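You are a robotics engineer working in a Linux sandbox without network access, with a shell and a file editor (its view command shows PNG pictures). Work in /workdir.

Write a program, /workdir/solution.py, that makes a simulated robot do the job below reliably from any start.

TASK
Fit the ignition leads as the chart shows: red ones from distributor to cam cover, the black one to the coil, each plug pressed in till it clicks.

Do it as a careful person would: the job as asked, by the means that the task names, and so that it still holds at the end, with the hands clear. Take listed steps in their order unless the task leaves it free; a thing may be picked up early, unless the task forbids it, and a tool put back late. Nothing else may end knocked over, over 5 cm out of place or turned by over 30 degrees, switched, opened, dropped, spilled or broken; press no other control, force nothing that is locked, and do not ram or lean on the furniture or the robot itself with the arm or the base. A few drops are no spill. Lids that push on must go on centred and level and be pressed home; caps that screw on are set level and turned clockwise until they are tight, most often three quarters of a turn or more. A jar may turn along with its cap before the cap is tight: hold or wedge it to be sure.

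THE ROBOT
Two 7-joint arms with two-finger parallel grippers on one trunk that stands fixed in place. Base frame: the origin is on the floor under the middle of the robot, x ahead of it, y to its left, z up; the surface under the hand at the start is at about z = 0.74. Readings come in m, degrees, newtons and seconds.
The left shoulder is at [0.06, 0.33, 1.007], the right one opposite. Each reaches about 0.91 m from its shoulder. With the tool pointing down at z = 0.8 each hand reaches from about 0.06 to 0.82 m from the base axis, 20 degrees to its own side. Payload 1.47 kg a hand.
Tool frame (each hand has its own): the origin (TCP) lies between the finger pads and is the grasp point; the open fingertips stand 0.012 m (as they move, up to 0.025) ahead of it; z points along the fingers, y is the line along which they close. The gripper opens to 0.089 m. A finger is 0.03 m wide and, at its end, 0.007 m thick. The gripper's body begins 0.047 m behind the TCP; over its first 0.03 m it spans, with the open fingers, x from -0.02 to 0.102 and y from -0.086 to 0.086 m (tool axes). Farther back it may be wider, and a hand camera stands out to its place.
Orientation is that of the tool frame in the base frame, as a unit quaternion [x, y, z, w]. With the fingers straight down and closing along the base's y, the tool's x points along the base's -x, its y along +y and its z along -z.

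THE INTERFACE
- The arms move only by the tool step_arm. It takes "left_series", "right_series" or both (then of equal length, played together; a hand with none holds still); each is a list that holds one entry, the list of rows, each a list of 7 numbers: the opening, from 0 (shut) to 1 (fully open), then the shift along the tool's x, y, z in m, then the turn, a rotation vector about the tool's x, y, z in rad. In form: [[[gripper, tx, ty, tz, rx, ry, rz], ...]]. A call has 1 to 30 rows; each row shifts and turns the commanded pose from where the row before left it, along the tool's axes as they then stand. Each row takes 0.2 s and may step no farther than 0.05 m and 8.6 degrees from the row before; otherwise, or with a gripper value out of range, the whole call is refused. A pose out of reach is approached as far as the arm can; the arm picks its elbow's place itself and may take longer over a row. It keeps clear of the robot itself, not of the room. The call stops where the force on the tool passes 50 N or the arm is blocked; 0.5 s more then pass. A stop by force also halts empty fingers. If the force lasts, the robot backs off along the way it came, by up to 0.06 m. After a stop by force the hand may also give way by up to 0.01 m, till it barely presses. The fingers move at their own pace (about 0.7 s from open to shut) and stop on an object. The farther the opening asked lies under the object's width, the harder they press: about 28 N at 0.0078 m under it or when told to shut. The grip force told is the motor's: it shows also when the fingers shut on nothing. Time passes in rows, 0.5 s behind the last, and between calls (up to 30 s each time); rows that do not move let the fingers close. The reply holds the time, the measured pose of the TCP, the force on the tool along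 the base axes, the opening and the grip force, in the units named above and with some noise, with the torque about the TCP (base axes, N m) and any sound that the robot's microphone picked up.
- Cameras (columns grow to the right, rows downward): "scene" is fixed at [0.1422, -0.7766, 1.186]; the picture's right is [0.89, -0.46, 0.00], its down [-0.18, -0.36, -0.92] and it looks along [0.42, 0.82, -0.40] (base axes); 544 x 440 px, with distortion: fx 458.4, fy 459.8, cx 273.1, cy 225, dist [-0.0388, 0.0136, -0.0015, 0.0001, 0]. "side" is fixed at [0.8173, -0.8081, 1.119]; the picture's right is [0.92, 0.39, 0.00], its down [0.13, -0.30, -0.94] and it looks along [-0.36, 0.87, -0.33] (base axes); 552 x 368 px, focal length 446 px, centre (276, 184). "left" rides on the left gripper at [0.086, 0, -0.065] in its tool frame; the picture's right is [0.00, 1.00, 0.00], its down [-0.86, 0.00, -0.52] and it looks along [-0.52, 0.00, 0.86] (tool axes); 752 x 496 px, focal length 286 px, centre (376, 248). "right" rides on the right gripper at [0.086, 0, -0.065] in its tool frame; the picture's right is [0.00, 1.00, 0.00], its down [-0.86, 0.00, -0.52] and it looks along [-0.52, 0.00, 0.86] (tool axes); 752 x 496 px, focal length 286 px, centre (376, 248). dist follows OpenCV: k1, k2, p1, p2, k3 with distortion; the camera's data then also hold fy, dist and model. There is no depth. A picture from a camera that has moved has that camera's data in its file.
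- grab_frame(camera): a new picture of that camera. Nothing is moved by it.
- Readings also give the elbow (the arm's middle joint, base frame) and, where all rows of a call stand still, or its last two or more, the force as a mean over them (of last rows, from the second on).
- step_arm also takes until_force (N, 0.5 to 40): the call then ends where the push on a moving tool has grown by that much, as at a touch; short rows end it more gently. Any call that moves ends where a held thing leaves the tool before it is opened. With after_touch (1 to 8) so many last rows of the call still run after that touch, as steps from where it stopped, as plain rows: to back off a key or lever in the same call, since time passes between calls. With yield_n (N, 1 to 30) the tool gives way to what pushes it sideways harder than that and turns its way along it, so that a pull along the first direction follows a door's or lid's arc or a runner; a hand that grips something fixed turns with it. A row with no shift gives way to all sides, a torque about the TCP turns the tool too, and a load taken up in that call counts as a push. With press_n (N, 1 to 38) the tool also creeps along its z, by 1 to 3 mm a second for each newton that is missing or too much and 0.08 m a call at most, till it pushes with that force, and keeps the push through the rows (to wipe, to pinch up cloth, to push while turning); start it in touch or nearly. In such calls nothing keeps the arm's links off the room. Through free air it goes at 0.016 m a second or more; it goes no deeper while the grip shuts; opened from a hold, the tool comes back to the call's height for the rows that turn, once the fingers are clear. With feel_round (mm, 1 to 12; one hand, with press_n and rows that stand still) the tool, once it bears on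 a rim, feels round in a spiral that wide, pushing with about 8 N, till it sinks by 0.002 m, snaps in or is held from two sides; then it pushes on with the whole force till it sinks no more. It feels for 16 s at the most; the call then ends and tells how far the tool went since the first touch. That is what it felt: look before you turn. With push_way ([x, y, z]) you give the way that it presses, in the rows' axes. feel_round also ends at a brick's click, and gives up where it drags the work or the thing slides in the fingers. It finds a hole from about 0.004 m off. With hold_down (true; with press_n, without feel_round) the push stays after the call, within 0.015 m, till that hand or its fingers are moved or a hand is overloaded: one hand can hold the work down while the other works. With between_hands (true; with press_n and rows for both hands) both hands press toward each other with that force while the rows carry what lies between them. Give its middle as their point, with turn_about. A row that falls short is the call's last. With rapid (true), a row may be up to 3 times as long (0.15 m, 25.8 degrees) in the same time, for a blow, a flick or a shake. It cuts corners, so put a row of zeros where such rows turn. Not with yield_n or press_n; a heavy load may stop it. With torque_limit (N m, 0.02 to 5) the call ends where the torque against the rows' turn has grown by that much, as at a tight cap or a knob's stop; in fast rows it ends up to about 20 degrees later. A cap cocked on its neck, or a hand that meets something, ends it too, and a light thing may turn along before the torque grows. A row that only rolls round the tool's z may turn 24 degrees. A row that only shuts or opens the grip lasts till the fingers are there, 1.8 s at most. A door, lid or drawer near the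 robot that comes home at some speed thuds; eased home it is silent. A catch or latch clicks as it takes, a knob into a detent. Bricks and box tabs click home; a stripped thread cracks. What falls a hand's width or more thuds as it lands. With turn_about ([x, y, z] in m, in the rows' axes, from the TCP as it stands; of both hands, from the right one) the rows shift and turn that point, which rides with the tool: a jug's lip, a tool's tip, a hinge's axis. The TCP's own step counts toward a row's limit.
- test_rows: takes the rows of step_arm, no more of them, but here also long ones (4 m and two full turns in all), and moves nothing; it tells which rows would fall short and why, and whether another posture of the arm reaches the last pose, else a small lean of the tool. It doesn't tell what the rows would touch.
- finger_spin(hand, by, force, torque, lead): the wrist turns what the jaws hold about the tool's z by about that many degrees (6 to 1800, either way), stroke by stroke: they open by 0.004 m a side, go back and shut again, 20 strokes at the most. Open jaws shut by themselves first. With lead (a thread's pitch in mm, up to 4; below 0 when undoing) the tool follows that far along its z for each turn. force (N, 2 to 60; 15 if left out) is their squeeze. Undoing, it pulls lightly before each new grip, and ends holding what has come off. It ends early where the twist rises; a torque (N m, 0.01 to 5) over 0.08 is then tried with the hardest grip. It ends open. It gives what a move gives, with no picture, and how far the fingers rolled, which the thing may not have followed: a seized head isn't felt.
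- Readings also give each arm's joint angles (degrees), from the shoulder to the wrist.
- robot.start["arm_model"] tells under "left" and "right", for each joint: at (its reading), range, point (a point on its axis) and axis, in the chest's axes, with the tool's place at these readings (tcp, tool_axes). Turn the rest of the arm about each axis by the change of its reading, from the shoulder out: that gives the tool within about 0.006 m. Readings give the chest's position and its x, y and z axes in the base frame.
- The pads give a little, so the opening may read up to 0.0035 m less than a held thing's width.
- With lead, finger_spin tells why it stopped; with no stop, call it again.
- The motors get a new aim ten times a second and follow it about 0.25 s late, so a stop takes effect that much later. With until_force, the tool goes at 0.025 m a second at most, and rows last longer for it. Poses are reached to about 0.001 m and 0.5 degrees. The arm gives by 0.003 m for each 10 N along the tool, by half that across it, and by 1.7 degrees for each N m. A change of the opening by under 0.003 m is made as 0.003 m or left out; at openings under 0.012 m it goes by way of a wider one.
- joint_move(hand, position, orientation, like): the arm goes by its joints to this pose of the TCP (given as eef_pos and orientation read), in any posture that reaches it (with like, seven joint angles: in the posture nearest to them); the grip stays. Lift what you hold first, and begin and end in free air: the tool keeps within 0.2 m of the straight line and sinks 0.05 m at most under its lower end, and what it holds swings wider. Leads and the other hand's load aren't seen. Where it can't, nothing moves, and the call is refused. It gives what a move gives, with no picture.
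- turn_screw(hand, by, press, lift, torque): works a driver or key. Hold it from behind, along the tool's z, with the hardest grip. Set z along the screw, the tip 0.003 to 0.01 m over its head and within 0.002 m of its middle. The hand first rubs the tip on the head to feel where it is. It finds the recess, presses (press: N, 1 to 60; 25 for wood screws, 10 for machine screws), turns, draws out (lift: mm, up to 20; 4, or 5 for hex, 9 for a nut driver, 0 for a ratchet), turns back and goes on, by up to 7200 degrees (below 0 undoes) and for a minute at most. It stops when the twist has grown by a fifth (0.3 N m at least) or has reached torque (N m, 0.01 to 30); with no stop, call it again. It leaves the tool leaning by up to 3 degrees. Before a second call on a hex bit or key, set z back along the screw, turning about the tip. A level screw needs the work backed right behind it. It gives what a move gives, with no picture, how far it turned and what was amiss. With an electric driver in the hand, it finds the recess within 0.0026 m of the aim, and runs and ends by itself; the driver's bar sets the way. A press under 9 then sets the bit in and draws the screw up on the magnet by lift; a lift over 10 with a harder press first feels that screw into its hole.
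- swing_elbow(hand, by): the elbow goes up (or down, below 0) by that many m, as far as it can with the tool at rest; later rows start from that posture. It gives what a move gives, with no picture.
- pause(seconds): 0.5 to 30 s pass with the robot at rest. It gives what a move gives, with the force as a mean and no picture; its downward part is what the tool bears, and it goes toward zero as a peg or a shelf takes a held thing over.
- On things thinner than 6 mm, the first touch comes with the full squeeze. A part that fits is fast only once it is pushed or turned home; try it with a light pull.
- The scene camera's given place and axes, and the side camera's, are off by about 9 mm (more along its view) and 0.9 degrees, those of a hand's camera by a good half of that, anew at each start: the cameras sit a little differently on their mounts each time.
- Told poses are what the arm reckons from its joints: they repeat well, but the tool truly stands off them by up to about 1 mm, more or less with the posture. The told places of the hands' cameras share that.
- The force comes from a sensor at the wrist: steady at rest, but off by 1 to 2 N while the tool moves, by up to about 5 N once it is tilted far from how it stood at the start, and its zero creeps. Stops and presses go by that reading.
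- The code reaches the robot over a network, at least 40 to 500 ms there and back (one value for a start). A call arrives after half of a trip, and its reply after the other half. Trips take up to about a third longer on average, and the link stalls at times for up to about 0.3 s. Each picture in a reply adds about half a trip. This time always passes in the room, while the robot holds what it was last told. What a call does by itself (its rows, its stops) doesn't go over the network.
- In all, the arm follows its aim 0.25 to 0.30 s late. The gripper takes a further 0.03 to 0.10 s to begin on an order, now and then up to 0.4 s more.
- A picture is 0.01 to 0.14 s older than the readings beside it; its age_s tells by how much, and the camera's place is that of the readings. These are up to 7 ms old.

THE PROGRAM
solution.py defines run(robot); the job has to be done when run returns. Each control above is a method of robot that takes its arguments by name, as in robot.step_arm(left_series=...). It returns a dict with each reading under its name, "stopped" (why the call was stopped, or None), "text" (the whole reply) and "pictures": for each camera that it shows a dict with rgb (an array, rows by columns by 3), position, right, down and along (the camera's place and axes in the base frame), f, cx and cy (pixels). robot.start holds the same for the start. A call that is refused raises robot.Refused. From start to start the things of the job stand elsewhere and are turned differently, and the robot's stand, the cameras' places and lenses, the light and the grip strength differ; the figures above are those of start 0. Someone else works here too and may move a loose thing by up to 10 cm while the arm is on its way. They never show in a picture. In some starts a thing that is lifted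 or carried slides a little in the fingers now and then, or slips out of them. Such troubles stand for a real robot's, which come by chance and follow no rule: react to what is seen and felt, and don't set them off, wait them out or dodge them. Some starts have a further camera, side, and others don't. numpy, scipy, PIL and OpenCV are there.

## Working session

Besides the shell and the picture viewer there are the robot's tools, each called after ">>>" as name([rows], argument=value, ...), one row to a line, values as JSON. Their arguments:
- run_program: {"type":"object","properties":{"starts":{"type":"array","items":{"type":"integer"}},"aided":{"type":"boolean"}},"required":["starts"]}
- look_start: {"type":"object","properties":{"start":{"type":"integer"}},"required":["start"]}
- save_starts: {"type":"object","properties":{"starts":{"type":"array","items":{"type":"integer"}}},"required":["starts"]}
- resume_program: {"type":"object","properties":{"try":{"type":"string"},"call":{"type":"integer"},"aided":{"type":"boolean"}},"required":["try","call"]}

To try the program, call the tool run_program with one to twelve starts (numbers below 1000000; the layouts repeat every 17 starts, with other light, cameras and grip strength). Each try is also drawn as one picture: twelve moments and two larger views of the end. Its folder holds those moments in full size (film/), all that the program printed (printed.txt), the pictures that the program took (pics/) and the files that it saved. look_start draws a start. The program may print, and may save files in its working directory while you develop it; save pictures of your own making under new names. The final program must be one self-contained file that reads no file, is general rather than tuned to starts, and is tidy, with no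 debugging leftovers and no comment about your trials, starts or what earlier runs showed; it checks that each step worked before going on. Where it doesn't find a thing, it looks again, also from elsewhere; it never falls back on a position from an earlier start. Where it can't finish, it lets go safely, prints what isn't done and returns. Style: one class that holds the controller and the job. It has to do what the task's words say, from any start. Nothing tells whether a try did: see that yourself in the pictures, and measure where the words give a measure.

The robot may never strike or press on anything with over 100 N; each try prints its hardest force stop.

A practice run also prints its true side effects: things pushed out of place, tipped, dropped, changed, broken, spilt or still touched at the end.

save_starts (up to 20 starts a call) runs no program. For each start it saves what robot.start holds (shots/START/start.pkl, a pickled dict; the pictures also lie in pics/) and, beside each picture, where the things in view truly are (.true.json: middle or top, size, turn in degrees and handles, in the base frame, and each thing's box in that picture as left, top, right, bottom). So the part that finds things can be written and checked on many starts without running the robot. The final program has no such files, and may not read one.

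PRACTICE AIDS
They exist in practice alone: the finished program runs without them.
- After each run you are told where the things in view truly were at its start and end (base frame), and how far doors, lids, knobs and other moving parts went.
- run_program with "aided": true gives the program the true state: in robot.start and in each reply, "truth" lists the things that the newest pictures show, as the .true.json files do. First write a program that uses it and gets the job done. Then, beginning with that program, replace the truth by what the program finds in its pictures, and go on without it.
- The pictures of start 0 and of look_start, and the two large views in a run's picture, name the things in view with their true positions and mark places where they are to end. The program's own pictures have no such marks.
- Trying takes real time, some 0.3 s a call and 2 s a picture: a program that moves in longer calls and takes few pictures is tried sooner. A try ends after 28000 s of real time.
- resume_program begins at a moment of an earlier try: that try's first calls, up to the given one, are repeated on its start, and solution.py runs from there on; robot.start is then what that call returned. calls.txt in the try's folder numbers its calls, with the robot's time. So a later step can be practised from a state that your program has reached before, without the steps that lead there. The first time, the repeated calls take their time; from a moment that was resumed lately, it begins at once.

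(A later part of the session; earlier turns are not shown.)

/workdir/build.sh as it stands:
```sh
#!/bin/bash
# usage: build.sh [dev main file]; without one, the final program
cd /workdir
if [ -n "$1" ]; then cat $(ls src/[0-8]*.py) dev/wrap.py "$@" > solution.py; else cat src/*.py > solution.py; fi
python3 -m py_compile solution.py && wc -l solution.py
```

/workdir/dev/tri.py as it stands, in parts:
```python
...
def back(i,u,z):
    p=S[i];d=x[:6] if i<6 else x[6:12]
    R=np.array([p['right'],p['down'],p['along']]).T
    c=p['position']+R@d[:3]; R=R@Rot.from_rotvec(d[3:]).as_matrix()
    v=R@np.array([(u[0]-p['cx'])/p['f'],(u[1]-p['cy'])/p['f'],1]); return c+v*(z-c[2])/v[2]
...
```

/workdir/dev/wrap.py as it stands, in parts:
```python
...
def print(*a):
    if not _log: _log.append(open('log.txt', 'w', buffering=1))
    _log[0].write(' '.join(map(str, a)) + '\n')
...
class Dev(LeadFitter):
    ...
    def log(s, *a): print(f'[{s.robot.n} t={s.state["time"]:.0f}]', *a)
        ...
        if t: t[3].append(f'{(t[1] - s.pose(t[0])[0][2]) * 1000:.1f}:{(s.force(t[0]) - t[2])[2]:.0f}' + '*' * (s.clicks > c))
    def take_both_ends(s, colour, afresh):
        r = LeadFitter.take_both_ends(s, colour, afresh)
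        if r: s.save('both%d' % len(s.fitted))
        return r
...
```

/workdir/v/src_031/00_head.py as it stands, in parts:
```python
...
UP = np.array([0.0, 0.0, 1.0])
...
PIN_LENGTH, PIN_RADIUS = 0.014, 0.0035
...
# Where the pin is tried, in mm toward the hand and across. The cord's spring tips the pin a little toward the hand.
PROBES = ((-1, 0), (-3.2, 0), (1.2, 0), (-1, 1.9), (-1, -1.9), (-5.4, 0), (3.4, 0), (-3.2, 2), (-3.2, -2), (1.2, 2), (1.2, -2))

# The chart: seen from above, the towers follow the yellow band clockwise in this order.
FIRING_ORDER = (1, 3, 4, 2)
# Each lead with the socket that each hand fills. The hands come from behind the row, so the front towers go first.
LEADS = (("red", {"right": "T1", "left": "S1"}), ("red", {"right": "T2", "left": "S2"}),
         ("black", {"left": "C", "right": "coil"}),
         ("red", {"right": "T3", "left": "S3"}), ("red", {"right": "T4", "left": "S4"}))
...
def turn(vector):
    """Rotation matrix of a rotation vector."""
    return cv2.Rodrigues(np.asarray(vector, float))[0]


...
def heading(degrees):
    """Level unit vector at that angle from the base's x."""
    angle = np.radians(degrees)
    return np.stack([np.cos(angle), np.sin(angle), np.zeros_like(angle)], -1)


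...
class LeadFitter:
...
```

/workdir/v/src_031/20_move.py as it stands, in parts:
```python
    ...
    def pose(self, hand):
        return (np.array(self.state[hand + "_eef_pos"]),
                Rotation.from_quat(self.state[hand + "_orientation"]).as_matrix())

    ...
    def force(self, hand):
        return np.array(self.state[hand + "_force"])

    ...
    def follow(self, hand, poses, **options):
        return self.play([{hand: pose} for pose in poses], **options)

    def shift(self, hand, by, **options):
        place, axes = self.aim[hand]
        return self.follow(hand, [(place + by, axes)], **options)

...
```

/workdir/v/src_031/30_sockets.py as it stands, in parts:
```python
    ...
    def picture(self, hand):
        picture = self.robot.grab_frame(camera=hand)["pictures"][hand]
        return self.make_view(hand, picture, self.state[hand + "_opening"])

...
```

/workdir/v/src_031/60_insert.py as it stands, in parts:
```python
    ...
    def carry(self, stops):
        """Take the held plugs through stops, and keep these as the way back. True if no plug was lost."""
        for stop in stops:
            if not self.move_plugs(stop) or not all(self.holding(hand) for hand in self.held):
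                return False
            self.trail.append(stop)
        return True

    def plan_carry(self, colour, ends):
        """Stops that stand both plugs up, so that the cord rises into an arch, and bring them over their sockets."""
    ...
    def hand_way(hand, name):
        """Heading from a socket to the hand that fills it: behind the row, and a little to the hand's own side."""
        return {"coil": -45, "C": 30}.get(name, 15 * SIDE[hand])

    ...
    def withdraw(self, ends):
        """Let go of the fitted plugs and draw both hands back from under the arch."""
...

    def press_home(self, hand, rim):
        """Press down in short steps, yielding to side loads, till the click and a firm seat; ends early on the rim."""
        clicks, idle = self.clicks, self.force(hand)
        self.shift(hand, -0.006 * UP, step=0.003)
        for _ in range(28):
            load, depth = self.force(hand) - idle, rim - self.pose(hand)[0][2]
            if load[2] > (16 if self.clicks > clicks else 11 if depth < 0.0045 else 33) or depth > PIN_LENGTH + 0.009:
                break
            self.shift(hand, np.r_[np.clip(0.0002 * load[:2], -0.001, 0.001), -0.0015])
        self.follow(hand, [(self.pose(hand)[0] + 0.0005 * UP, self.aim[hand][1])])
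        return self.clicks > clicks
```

```bash
cd /workdir; grep -v "step_arm None \[\]" runs/032_start1551/log.txt | sed 's/"[a-z]* joints allow a turn about the tool.s z of: \[[^]]*\]"\(, \)\?//g' | grep -v "None \[\]$" | cut -c1-170
```

```text
resumed /workdir/runs/031_start1551/ckpt_both2.pkl
[543 t=850] seat C
[544 t=850] pic 131 left 
[548 t=856]     depth 2.2 F [0.1 0.  0.1] M tcp [0.005 0.009 0.   ] M pin [0.003 0.012 0.001]
[549 t=858]     depth 2.8 F [-0.2  0.3  1.2] M tcp [ 0.021  0.057 -0.02 ] M pin [ 0.008  0.026 -0.013]
[550 t=859]     depth 3.7 F [-0.5  0.6  2.9] M tcp [ 0.044  0.056 -0.03 ] M pin [ 0.019 -0.021 -0.018]
[551 t=860]     depth 4.3 F [-0.4  1.1  4.5] M tcp [ 0.076  0.072 -0.04 ] M pin [ 0.031 -0.034 -0.017]
[552 t=861]     depth 5.1 F [-0.8  0.4  5.5] M tcp [ 0.035  0.141 -0.03 ] M pin [ 0.023 -0.001 -0.022]
[553 t=862]     depth 7.5 F [-0.1  1.3  4.5] M tcp [ 0.07   0.121 -0.03 ] M pin [ 0.024  0.029 -0.004]
[554 t=863]     depth 7.6 F [-0.2  0.2  6.2] M tcp [ 0.042  0.172 -0.04 ] M pin [ 0.034  0.04  -0.035]
[555 t=864]     depth 7.8 F [ 0.7 -0.3  7.1] M tcp [ 0.042  0.172 -0.04 ] M pin [ 0.053  0.053 -0.045]
[556 t=865]     depth 8.6 F [-0.3  1.7 10.1] M tcp [ 0.1    0.254 -0.07 ] M pin [ 0.043  0.039 -0.036]
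[557 t=866]     depth 9.1 F [ 0.7  2.  12.1] M tcp [ 0.119  0.266 -0.07 ] M pin [ 0.052  0.047 -0.029]
[558 t=868]     depth 9.6 F [ 0.7  3.  14.3] M tcp [ 0.129  0.283 -0.08 ] M pin [ 0.034  0.017 -0.02 ]
[559 t=869]     depth 9.9 F [ 0.4  1.7 15.7] M tcp [ 0.087  0.331 -0.06 ] M pin [ 0.036  0.026 -0.025]
[560 t=870]     depth 10.0 F [ 0.4  2.2 17.3] M tcp [ 0.088  0.353 -0.06 ] M pin [ 0.022  0.014 -0.015]
[561 t=871]     depth 10.4 F [-0.   0.7 18.8] M tcp [ 0.045  0.378 -0.04 ] M pin [ 0.032 -0.004 -0.025]
   [562 t=871.9] step_arm None ['heard: snap']
[562 t=872]     depth 14.3 F [-0.4 -0.6 14.9] M tcp [-0.06   0.277  0.04 ] M pin [-0.034 -0.035  0.029]
[563 t=873]     depth 14.3 F [-0.3  0.4 17.1] M tcp [-0.019  0.288  0.02 ] M pin [-0.02  -0.065  0.029]
[564 t=874]     depth 14.2 F [ 0.  -3.6  3.2] M tcp [-0.131  0.053  0.07 ] M pin [-0.025 -0.011 -0.001]
[564 t=874]   press 2.2:0 2.8:1 3.7:3 4.3:4 5.1:6 7.5:4 7.6:6 7.8:7 8.6:10 9.1:12 9.6:14 9.9:16 10.0:17 10.4:19 14.3:15* 14.3:17 14.2:3
[564 t=874] probe True depth 14.2
[564 t=874] seat coil
[565 t=874] pic 132 right 
[571 t=882]     depth 1.0 F [0.6 2.2 1.9] M tcp [ 0.021 -0.035  0.03 ] M pin [-0.077 -0.015  0.039]
[572 t=884]     depth 1.8 F [1.6 1.8 3.4] M tcp [-0.007 -0.092  0.04 ] M pin [-0.088 -0.037  0.047]
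[573 t=885]     depth 2.6 F [-0.8  0.8  6.4] M tcp [-0.078 -0.007  0.06 ] M pin [-0.11  -0.071  0.064]
[574 t=886]     depth 2.9 F [-0.2 -0.8  7.9] M tcp [-0.141 -0.028  0.05 ] M pin [-0.105 -0.074  0.046]
[575 t=887]     depth 5.1 F [-0.1 -1.5  7.5] M tcp [-0.141  0.     0.04 ] M pin [-0.078 -0.038  0.033]
[576 t=888]     depth 5.7 F [ 0.1 -0.5  9.6] M tcp [-0.078  0.007  0.03 ] M pin [-0.056 -0.034  0.028]
[577 t=889]     depth 5.7 F [-0.6 -1.3 12.8] M tcp [-0.113  0.057  0.04 ] M pin [-0.06  -0.025  0.034]
[578 t=890]     depth 5.8 F [-1.1 -2.1 15.9] M tcp [-0.134  0.106  0.04 ] M pin [-0.049 -0.01   0.031]
[579 t=891]     depth 5.9 F [-1.3 -1.7 19.7] M tcp [-0.106  0.134  0.04 ] M pin [-0.036 -0.008  0.032]
[580 t=892]     depth 6.2 F [-1.8 -2.  21.7] M tcp [-0.141  0.141  0.04 ] M pin [-0.06  -0.033  0.031]
[581 t=894]     depth 6.7 F [-1.6 -1.2 24. ] M tcp [-0.127  0.17   0.05 ] M pin [-0.079 -0.011  0.044]
[582 t=895]     depth 6.9 F [-2.1 -1.6 25.8] M tcp [-0.106  0.177  0.03 ] M pin [-0.044 -0.032  0.023]
[583 t=896]     depth 7.6 F [-2.6 -2.5 29.3] M tcp [-0.156  0.255  0.05 ] M pin [-0.053  0.009  0.038]
[584 t=897]     depth 8.1 F [-0.9 -2.2 29.7] M tcp [-0.12   0.219  0.03 ] M pin [-0.04   0.035  0.019]
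[585 t=898]     depth 8.5 F [-0.7 -1.8 31.8] M tcp [-0.134  0.262  0.03 ] M pin [-0.069  0.076  0.021]
   [586 t=899.0] step_arm None ['heard: snap']
[586 t=899]     depth 11.8 F [ 0.9  0.6 26.4] M tcp [-0.064  0.205  0.03 ] M pin [-0.09   0.094  0.034]
[587 t=900]     depth 11.9 F [1.3 3.3 2.5] M tcp [0.092 0.106 0.03 ] M pin [-0.021  0.138  0.049]
[587 t=900]   press 1.0:2 1.8:3 2.6:6 2.9:8 5.1:8 5.7:10 5.7:13 5.8:16 5.9:20 6.2:22 6.7:24 6.9:26 7.6:29 8.1:30 8.5:32 11.8:26* 11.9:2
[587 t=900] probe True depth 11.9
```

```bash
cd /workdir; python3 - <<'E'
import pickle
v=pickle.load(open('runs/032_start1551/view_132.pkl','rb'))
for t in v['truth']:
    if 'black' in t['name']: print({k:t[k] for k in t if k!='box'})
E
cat > dev/m_j.py <<'E'
T0 = time.time(); LIMIT = 90
RESUME = None
FILM = ('scene',)
class Jam(Dev):
    def tell(s, hand, rim, idle, tag):
        f = s.force(hand) - idle; B = np.array([heading(s.way), heading(s.way + 90), UP])
        s.log('   ', tag, 'depth', round((rim - s.pose(hand)[0][2]) * 1000, 1), 'F', (B @ f).round(1), 'clicks', s.clicks)
    def true(s, hand):
        s.picture(hand)
        s.log('   true', [(t['centre'], t['tilt']) for t in s.truth if t['name'] == 'black plug' and t['centre'][1] < -0.2])
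    def seat(s, hand, name):
        s.name, s.way = name, s.hand_way(hand, name); return Dev.seat(s, hand, name)
    def press_home(s, hand, rim):
        if s.name != 'coil': return Dev.press_home(s, hand, rim)
        idle = s.force(hand); s.shift(hand, -0.006 * UP, step=0.003)
        for _ in range(28):
            load = s.force(hand) - idle
            if load[2] > 15: break
            s.shift(hand, np.r_[np.clip(0.0002 * load[:2], -0.001, 0.001), -0.0015]); s.tell(hand, rim, idle, 'down')
        s.true(hand); total = 0
        for step in (3, 3, 3, -3, -3, -3, -3, -3, -3, 3, 3, 3):
            spin, pin = turn(heading(s.way + 90) * np.radians(step)), s.sockets['coil'] - 0.004 * UP
            place, axes = s.aim[hand]; at = s.pose(hand)[0]; total += step
            s.follow(hand, [(place + pin + spin @ (at - pin) - at, spin @ axes)]); s.tell(hand, rim, idle, f'rock {total}')
            if total in (9, -9, 0): s.true(hand)
        return True
def run(robot):
    try:
        F = Jam(robot)
        colour, ends = LEADS[len(F.fitted)]
        F.carry(F.plan_carry(colour, ends))
        for hand, name in ends.items(): F.seat(hand, name)
    except Exception:
        print(traceback.format_exc())
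E
./build.sh dev/m_j.py
```

```text
{'name': 'black ignition lead', 'centre': [0.417, -0.161, 0.966], 'corners': [[0.414, -0.242, 0.955], [0.416, -0.242, 0.93], [0.426, -0.102, 0.916], [0.423, -0.101, 0.899]], 'top_z': 1.016}
{'name': 'black plug', 'centre': [0.417, -0.243, 0.907], 'size': [0.016, 0.016, 0.05], 'yaw': -85.0, 'tilt': 6, 'foot_top_z': [0.881, 0.933]}
{'name': 'black plug', 'centre': [0.421, -0.104, 0.851], 'size': [0.016, 0.016, 0.05], 'yaw': -103.0, 'tilt': 2, 'foot_top_z': [0.826, 0.877]}
1663 solution.py
```

>>> resume_program(try="031_start1551", call=538, aided=true)

```text
start 1551: the program ran to its end; ended at 903 s after 54 calls; force stops 0; side effects: ht black a is still touched; ht black b is still touched; picture: runs/033_start1551/film.png
truly, at the start (base frame, m): red ignition lead middle [0.512, 0.058, 0.744]; red plug middle [0.503, 0.361, 0.748], turned -2.0 degrees; red plug middle [0.521, -0.245, 0.748], turned -1.0 degrees; red ignition lead middle [0.556, 0.089, 0.744]; red plug middle [0.538, 0.391, 0.748], turned -4.0 degrees; red plug middle [0.572, -0.214, 0.748], turned 0.0 degrees; red ignition lead middle [0.633, -0.027, 0.746]; red plug middle [0.752, 0.247, 0.748], turned 155.0 degrees; red plug middle [0.575, -0.323, 0.748], turned -8.0 degrees; red ignition lead middle [0.676, 0.051, 0.744]; red plug middle [0.639, 0.35, 0.748], turned -167.0 degrees; red plug middle [0.702, -0.25, 0.748], turned -173.0 degrees; black ignition lead middle [0.735, -0.108, 0.748]; black plug middle [0.695, 0.06, 0.748], turned -167.0 degrees; black plug middle [0.792, -0.271, 0.748], turned 20.0 degrees
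truly, at the end (base frame, m): red ignition lead middle [0.368, -0.828, 0.744]; red plug middle [0.417, -0.529, 0.748], turned -11.0 degrees; red plug middle [0.352, -1.129, 0.748], turned -173.0 degrees; red ignition lead middle [0.406, 0.043, 0.988]; red plug middle [0.428, 0.21, 0.851], turned -166.0 degrees; red plug middle [0.398, -0.127, 0.851], turned -5.0 degrees; red ignition lead middle [0.454, -0.767, 0.744]; red plug middle [0.508, -0.469, 0.748], turned -9.0 degrees; red ignition lead middle [0.405, 0.103, 0.981]; red plug middle [0.428, 0.29, 0.851], turned -165.0 degrees; red plug middle [0.398, -0.083, 0.851], turned -18.0 degrees; black ignition lead middle [0.419, -0.173, 0.942]; black plug middle [0.42, -0.244, 0.856], turned -86.0 degrees; black plug middle [0.421, -0.104, 0.851], turned -103.0 degrees; ignition chart middle [0.824, 0.011, 0.904], turned -100.0 degrees
```

```bash
cd /workdir; sed -n '/seat coil/,$p' runs/033_start1551/log.txt | sed 's/"[a-z]* joints allow a turn about the tool.s z of: \[[^]]*\]"\(, \)\?//g' | grep -v "None \[\]$" | grep -v "pic " | cut -c1-170
```

```text
[564 t=874] seat coil
[570 t=882]     down depth 1.8 F [ 0.8 -0.7  3.7] clicks 5
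[571 t=883]     down depth 2.2 F [ 0.8 -0.1  6.3] clicks 5
[572 t=884]     down depth 3.2 F [-0.4 -1.9  9. ] clicks 5
[573 t=885]     down depth 5.0 F [ 0.3 -0.7  7.9] clicks 5
[574 t=886]     down depth 5.8 F [-0.8 -1.3 11.8] clicks 5
[575 t=887]     down depth 5.8 F [-1.5 -2.3 15.5] clicks 5
[576 t=887]    true [([0.418, -0.243, 0.858], 6)]
[577 t=889]     rock 3 depth 6.8 F [-0.5 -0.2 11.4] clicks 5
[578 t=890]     rock 6 depth 8.0 F [-0.9 -0.5 11.3] clicks 5
[579 t=891]     rock 9 depth 8.6 F [-0.2 -1.2 10.7] clicks 5
[580 t=891]    true [([0.421, -0.245, 0.856], 2)]
[581 t=892]     rock 6 depth 8.7 F [ 0.3 -0.7  9.8] clicks 5
[582 t=894]     rock 3 depth 8.5 F [1.5 0.2 7.3] clicks 5
[583 t=895]     rock 0 depth 8.0 F [0.6 0.3 7.4] clicks 5
[584 t=895]    true [([0.418, -0.243, 0.855], 6)]
[585 t=896]     rock -3 depth 8.0 F [1.3 0.5 5.9] clicks 5
[586 t=897]     rock -6 depth 7.8 F [ 2.  -1.7  7.4] clicks 5
[587 t=899]     rock -9 depth 7.6 F [ 3.3 -0.5  6.4] clicks 5
[588 t=899]    true [([0.417, -0.242, 0.855], 10)]
[589 t=900]     rock -6 depth 7.3 F [ 2.3 -0.5  6.7] clicks 5
[590 t=901]     rock -3 depth 7.5 F [ 2.8 -0.7  7.2] clicks 5
[591 t=902]     rock 0 depth 7.8 F [ 2.1 -0.8  6.7] clicks 5
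[592 t=902]    true [([0.42, -0.244, 0.856], 2)]
```

```bash
cd /workdir; python3 - <<'E'
p='src/60_insert.py'; s=open(p).read()
old=s[s.index('    def press_home(self, hand, rim):'):]
new='''    def press_home(self, hand, rim):
        """Press down in short steps, yielding to side loads, till the click and a firm seat.

        This ends early where the pin stands on the rim. A pin that binds in its hole is rocked.
        """
        clicks, idle, rocking, depth = self.clicks, self.force(hand), list(ROCKING), 0.0
        self.shift(hand, -0.006 * UP, step=0.003)
        for _ in range(45):
            load, depth = self.force(hand) - idle, max(depth, rim - self.pose(hand)[0][2])
            if load[2] > (16 if self.clicks > clicks else 11 if depth < 0.0045 else 33) or depth > PIN_LENGTH + 0.009:
                break
            if load[2] > 20 and rocking:
                self.rock(hand, rocking.pop(0))
            else:
                self.shift(hand, np.r_[np.clip(0.0002 * load[:2], -0.001, 0.001), -0.0015])
        self.follow(hand, [(self.pose(hand)[0] + 0.0005 * UP, self.aim[hand][1])])
        return self.clicks > clicks

    def rock(self, hand, degrees):
        """Tilt the held plug about its pin, in the one plane in which it can sit aslant between the fingers."""
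        place, axes = self.aim[hand]
        spin, lever = turn(axes[:, 1] * np.radians(degrees)), PIN_LENGTH * UP - axes @ self.held[hand].shoulder
        self.follow(hand, [(place + spin @ lever - lever, spin @ axes)])
'''
open(p,'w').write(s.replace(old,new))
p='src/00_head.py'; s=open(p).read()
s=s.replace('''(1.2, 2), (1.2, -2))
''','''(1.2, 2), (1.2, -2))
# Steps, in degrees, by which a plug that binds is rocked to both sides and back.
ROCKING = (3, 3, 3, -3, -3, -3, -3, -3, -3, 3, 3, 3)
''')
open(p,'w').write(s)
p='dev/wrap.py'; s=open(p).read()
s=s.replace("""    def take_both_ends(s, colour, afresh):""","""    def rock(s, hand, degrees):
        s.trace[3].append(f'R{degrees:+d}'); LeadFitter.rock(s, hand, degrees)
    def take_both_ends(s, colour, afresh):""")
open(p,'w').write(s)
E
cat > dev/m_j.py <<'E'
T0 = time.time(); LIMIT = 90
RESUME = None
FILM = ('scene',)
def run(robot):
    try:
        F = Dev(robot)
        colour, ends = LEADS[len(F.fitted)]
        F.carry(F.plan_carry(colour, ends))
        for hand, name in ends.items(): F.seat(hand, name)
        F.withdraw(ends)
    except Exception:
        print(traceback.format_exc())
E
./build.sh dev/m_j.py
```

```text
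1657 solution.py
```

>>> resume_program(try="031_start1551", call=538, aided=true)

```text
start 1551: the program ran to its end; ended at 905 s after 52 calls; force stops 0; side effects: none; picture: runs/034_start1551/film.png
truly, at the start (base frame, m): red ignition lead middle [0.512, 0.058, 0.744]; red plug middle [0.503, 0.361, 0.748], turned -2.0 degrees; red plug middle [0.521, -0.245, 0.748], turned -1.0 degrees; red ignition lead middle [0.556, 0.089, 0.744]; red plug middle [0.538, 0.391, 0.748], turned -4.0 degrees; red plug middle [0.572, -0.214, 0.748], turned 0.0 degrees; red ignition lead middle [0.633, -0.027, 0.746]; red plug middle [0.752, 0.247, 0.748], turned 155.0 degrees; red plug middle [0.575, -0.323, 0.748], turned -8.0 degrees; red ignition lead middle [0.676, 0.051, 0.744]; red plug middle [0.639, 0.35, 0.748], turned -167.0 degrees; red plug middle [0.702, -0.25, 0.748], turned -173.0 degrees; black ignition lead middle [0.735, -0.108, 0.748]; black plug middle [0.695, 0.06, 0.748], turned -167.0 degrees; black plug middle [0.792, -0.271, 0.748], turned 20.0 degrees
truly, at the end (base frame, m): red ignition lead middle [0.368, -0.828, 0.744]; red plug middle [0.417, -0.529, 0.748], turned -11.0 degrees; red plug middle [0.352, -1.129, 0.748], turned -173.0 degrees; red ignition lead middle [0.406, 0.043, 0.988]; red plug middle [0.428, 0.21, 0.851], turned -166.0 degrees; red plug middle [0.398, -0.127, 0.851], turned -5.0 degrees; red ignition lead middle [0.454, -0.767, 0.744]; red plug middle [0.508, -0.469, 0.748], turned -9.0 degrees; red ignition lead middle [0.405, 0.103, 0.981]; red plug middle [0.428, 0.29, 0.851], turned -165.0 degrees; red plug middle [0.398, -0.083, 0.851], turned -18.0 degrees; black ignition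 lead middle [0.419, -0.175, 0.94]; black plug middle [0.42, -0.244, 0.851], turned -85.0 degrees; black plug middle [0.42, -0.105, 0.851], turned -103.0 degrees; ignition chart middle [0.824, 0.011, 0.904], turned -100.0 degrees
```

```bash
cd /workdir; grep "seat\|press\|probe\|Trace\|Error\|reach" runs/034_start1551/log.txt | cut -c1-420
```

```text
[543 t=850] seat C
[564 t=874]   press 1.8:0 2.5:1 3.8:3 4.2:4 4.9:5 7.7:4 8.0:6 8.4:8 8.8:9 9.0:11 9.5:13 9.8:14 10.3:17 13.7:13* 14.1:14 14.2:19 14.0:5
[564 t=874] probe True depth 14.0
[564 t=874] seat coil
[588 t=901]   press 1.1:2 1.9:3 2.7:6 3.4:9 5.5:7 5.7:10 5.7:13 5.8:16 6.2:18 6.5:20 R+3 6.7:20 R+3 6.7:21 R+3 7.0:16 7.0:22 R-3 6.9:23 R-3 7.5:22 R-3 11.6:11* 12.4:15 12.4:18 12.5:3
[588 t=901] probe True depth 12.5
```

```bash
cd /workdir; ./build.sh; cp solution.py v/final_035.py; cp -r src v/src_035; awk 'length>128' solution.py; python3 -m pyflakes solution.py 2>&1 | head; python3 - <<'E'
import re
s=open('/workdir/solution.py').read()
for n in re.findall(r'def (\w+)',s)+[x for l in re.findall(r'^([A-Z_, ]+) =',s,re.M) for x in l.split(', ')]:
    if len(re.findall(r'\b'+n+r'\b',s))<2: print('once:',n)
print([w for w in ('truth','open(','pickle','imwrite','start 1','trial') if w in s])
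E
grep -n "#" solution.py | grep -v "# -----"; sed -n '70,178p' src/30_sockets.py; cat src/35_survey.py
```

```text
1508 solution.py
python3.13: No module named pyflakes
once: __init__
once: run
[]
21:# Gripper and hand camera, in the tool frame.
27:# By this share things may look too large or too small to a camera that is not yet calibrated.
30:# Sizes of the parts.
41:# Use of the bench: leads wait in the yard, to the right of LANE_END, with their near plugs between these two y.
45:# How far a laid-out lead's left plug lies left of the distributor, and how far the lane is moved back for each new try.
54:# Grips for dragging: distance behind the shoulder, opening, height of the fingertips, slants, yaws and cost.
55:# The later ones are for crowded plugs: they pass over a cord beside the boot, or take the pin.
66:# Where the pin is tried, in mm toward the hand and across. The cord's spring tips the pin a little toward the hand.
68:# Steps, in degrees, by which a plug that binds is rocked to both sides and back.
71:# The chart: seen from above, the towers follow the yellow band clockwise in this order.
73:# Each lead with the socket that each hand fills. The hands come from behind the row, so the front towers go first.
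                way = places[j] - places[i]
                scale = np.linalg.norm(way) / TOWER_CIRCLE
                if abs(scale - 1) < SCALE_SLACK:
                    ring = [np.zeros(3)] + [turn(-UP * k * np.pi / 2) @ way for k in range(4)]
                    consider("towers", *match(places, scores, places[i] + ring, 0.003), view, scale)
                scale = np.linalg.norm(way) / (3 * COVER_PITCH)
                if abs(scale - 1) < SCALE_SLACK:
                    score, line = match(places, scores, places[i] + np.outer(range(4), way / 3), 0.003)
                    if all(self.has_dark_collar(view, place) for place in line):
                        consider("cover", score, line, view, scale)
        towers, cover = best["towers"][1], best["cover"][1]
        if towers is None or cover is None:
            return None
        for view, places, scores in marks:
            for place, score in zip(places, scores):
                if np.linalg.norm(place - towers[0]) > 0.08 and self.stands_on_blue(view, place):
                    consider("coil", score, place, view)
        if best["coil"][1] is None:
            return None
        if np.linalg.norm(cover[0] - towers[0]) < np.linalg.norm(cover[3] - towers[0]):
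            cover = cover[::-1]
        found = {"C": towers[0], "coil": best["coil"][1]}
        found.update({f"S{k + 1}": place for k, place in enumerate(cover)})
        found.update({f"T{number}": place for number, place in zip(FIRING_ORDER, towers[1:])})
        return found

    @staticmethod
    def has_dark_collar(view, place):
        ring = heading(np.arange(0, 360, 20))
        collar, around = (np.median(sample(view, view.rgb, place + ring * r).mean(-1)) for r in (0.011, 0.026))
        return collar < 0.85 * around

    @staticmethod
    def stands_on_blue(view, place):
        """Whether a mark is the tip of the coil: grey itself, on a can that is far bluer than the bench."""
        def blueness(below, radius):
            rgb = sample(view, view.rgb, place - below * UP + heading(np.arange(0, 360, 15)) * radius) + 4
            return np.log(rgb[:, 2] / rgb[:, 0])

        can, tip, wood = blueness(0.03, 0.019), blueness(0.0, 0.007), blueness(SOCKET_HEIGHT, 0.08)
        return np.percentile(can, 35) > np.median(wood) + 0.5 and np.median(can) > np.median(tip) + 0.15

    def sight_sockets(self, view, sockets, slack):
        """Pixels of the sockets that show clearly; each part's pattern may lie up to slack off its expected place."""
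        seen, size = {}, np.array(view.rgb.shape[1::-1])
        for part in (("coil",), ("C", "T1", "T2", "T3", "T4"), ("S1", "S2", "S3", "S4")):
            wanted = np.array([sockets[name] for name in part])
            low, high = wanted.min(0) - slack - 0.009, wanted.max(0) + slack + 0.009
            grid = plane_grid((low[0], high[0]), (low[1], high[1]), wanted[:, 2].mean(), 0.0005)
            places, scores = self.round_marks(view, grid, 0.0005, 0.72)
            ways, pixels = view.place - places, project(view, places)
            good = (np.linalg.norm(ways, axis=1) < 0.42) & (ways[:, 2] > 0.45 * np.linalg.norm(ways, axis=1))
            good &= (pixels > 12).all(1) & (pixels < size - 12).all(1)
            if len(part) == 1:
                good &= np.array([self.stands_on_blue(view, place) for place in places], bool)
            offsets, scores, pixels = places[good, None] - wanted, scores[good], pixels[good]
            best, sighted = 0.0, {}
            for i, j in np.argwhere(np.linalg.norm(offsets, axis=-1) < slack):
                gaps = np.linalg.norm(offsets - offsets[i, j], axis=-1)
                hit = gaps.min(0) < np.minimum(0.002 + SCALE_SLACK * np.linalg.norm(wanted - wanted[j], axis=1), slack)
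                total = scores[gaps.argmin(0)] @ hit
                if total > best and hit.sum() >= len(part) // 2:
                    best, sighted = total, {name: pixels[k] for name, k, ok in zip(part, gaps.argmin(0), hit) if ok}
            seen.update(sighted)
        return seen

    def calibrate(self, hand, views):
        """Fit the hand camera's mounting error and the sockets' places, as that arm reckons them, to its views.

        Returns the places of the sockets that at least two views agree on.
        """
        names, sockets = list(self.sockets), dict(self.sockets)
        rough, error = np.array([self.sockets[name] for name in names]), np.zeros(6)
        for slack in (0.038, 0.038, 0.01, 0.003):
            sights = [self.sight_sockets(self.correct_view(view, error), sockets, slack) for view in views]

            def residuals(x):
                places, wobble = dict(zip(names, x[6:36].reshape(-1, 3))), x[36:].reshape(-1, 6)
                parts = [x[:3] / (0.004, 0.004, 0.008), x[3:6] / 0.01, (x[6:36].reshape(-1, 3) - rough).ravel() / 0.02,
                         (x[8:36:3] - BENCH - SOCKET_HEIGHT) / 0.001, (x[8:36:3] - x[8:36:3].mean()) / 0.0002,
                         wobble[:, :3].ravel() / 0.0004, wobble[:, 3:].ravel() / 0.001]
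                for view, seen, extra in zip(views, sights, wobble):
                    self.correct_view(view, x[:6] + extra)
                    parts += [(project(view, places[name]) - pixel) / 0.3 for name, pixel in seen.items()]
                return np.concatenate(parts)

            start = np.r_[error, np.ravel([sockets[name] for name in names]), np.zeros(6 * len(views))]
            fit = least_squares(residuals, start, loss="soft_l1", f_scale=3, x_scale=0.001, max_nfev=40)
            error, sockets = fit.x[:6], dict(zip(names, fit.x[6:36].reshape(-1, 3)))
        for view in views:
            self.correct_view(view, error)
        self.camera_error[hand] = error
        return {name: sockets[name] for name in names if sum(name in seen for seen in sights) >= 2}

    def banded_tower(self, views):
        """Name of the tower whose side shows the most yellow, or None."""
        yellow = {}
        for number in FIRING_ORDER:
            top, shares = self.sockets[f"T{number}"], []
            for view in views:
                way = view.place - top
                if np.linalg.norm(way) < 0.4 and unit(way)[2] < 0.9:
                    ring = heading(np.degrees(np.arctan2(way[1], way[0])) + np.arange(-50, 51, 10)) * 0.0097
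                    wall = sample(view, view.rgb, top + ring[:, None] - np.outer(np.arange(0.002, 0.018, 0.001), UP)) + 6
                    shares.append(np.mean((wall[..., 1] > 1.7 * wall[..., 2]) & (wall[..., 1] > 0.65 * wall[..., 0])))
            yellow[f"T{number}"] = np.mean(shares) if shares else 0.0
        first, second = sorted(yellow, key=yellow.get, reverse=True)[:2]
        return first if yellow[first] > 0.05 + 2 * yellow[second] else None

    def survey(self):
        """Find the sockets, calibrate both hand cameras on them and number the towers."""
        views = [self.make_view(hand, self.state["pictures"][hand], self.opening[hand]) for hand in SIDE]
        sockets = self.find_sockets(views)
        for x, height in ((0.27, 0.38), (0.36, 0.34), (0.29, 0.29), (0.41, 0.29), (0.34, 0.26)):
            if sockets is not None:
                break
            eyes = {"left": np.array([x, 0.2, BENCH + height]), "right": np.array([x, -0.14, BENCH + height])}
            more = [self.look(hand, eye, eye + (0.2, 0, -0.28), heading(0)) for hand, eye in eyes.items()]
            views += [view for view in more if view is not None]
            sockets = self.find_sockets(views)
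        if sockets is None:
            raise RuntimeError("the sockets were not found")
        self.look_down("left", 0.4, 0.32, 0.38)
        self.look_down("right", 0.4, -0.45, 0.38)
        self.sockets = sockets
        for hand in SIDE:
            views += self.measure_sockets(hand, [view for view in views if view.hand == hand])
            self.rest(hand)
        self.number_towers(views)

    def measure_sockets(self, hand, earlier):
        """Look at the sockets that this hand is to fill from several sides, till all are measured; returns the views."""
        own = {name for name in self.sockets if (name[0] == "S") == (hand == "left")}
        middle = np.mean([self.sockets[name] for name in own], axis=0) - (0, 0.02 * (hand == "right"), 0)
        close, side = [], SIDE[hand]
        for ways in ([(-90 * side, 0.11, 0.19), (80 * side, 0.11, 0.19), (0, 0.13, 0.11), (0, 0.08, 0.19)],
                     [(-45 * side, 0.12, 0.16), (45 * side, 0.12, 0.16), (0, 0.12, 0.24)]):
            more = [self.look(hand, middle + heading(angle) * out + UP * up, middle, -heading(angle))
                    for angle, out, up in ways]
            close += [view for view in more if view is not None]
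            measured = self.calibrate(hand, close + earlier[:1]) if len(close) >= 3 else {}
            if own <= set(measured):
                self.sockets.update({name: measured[name] for name in own})
                return close
        raise RuntimeError("the sockets could not be measured")

    def number_towers(self, views):
        first = self.banded_tower(views)
        for angle in (-60, 60, -120, 0):
            if first is not None:
                break
            view = self.look("right", self.sockets["C"] + heading(angle) * 0.13 + UP * 0.12, self.sockets["C"], -heading(angle))
            first = self.banded_tower([view]) if view is not None else None
        if first is None:
            raise RuntimeError("the tower with the yellow band was not found")
        order = np.roll(FIRING_ORDER, -FIRING_ORDER.index(int(first[1])))
        self.sockets.update({f"T{new}": self.sockets[f"T{old}"] for new, old in zip(FIRING_ORDER, order)})

    def rest(self, hand):
        """Put the hand out of the other's way, with its camera over its end of the lane."""
        spot = np.r_[self.sockets["C"][:2] + (0.11, 0.39 if hand == "left" else -0.3), BENCH]
        place, axes = look_pose(spot + (0.11, 0, 0.36), spot, heading(180))
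        if np.linalg.norm(place - self.aim[hand][0]) > 0.01 and not self.travel(hand, place, axes):
            self.shift(hand, 0.06 * unit(place - self.aim[hand][0]), until_force=10)
            self.travel(hand, place, axes)
        if self.opening[hand] < FULL_OPENING:
            self.set_opening(hand, FULL_OPENING)
```

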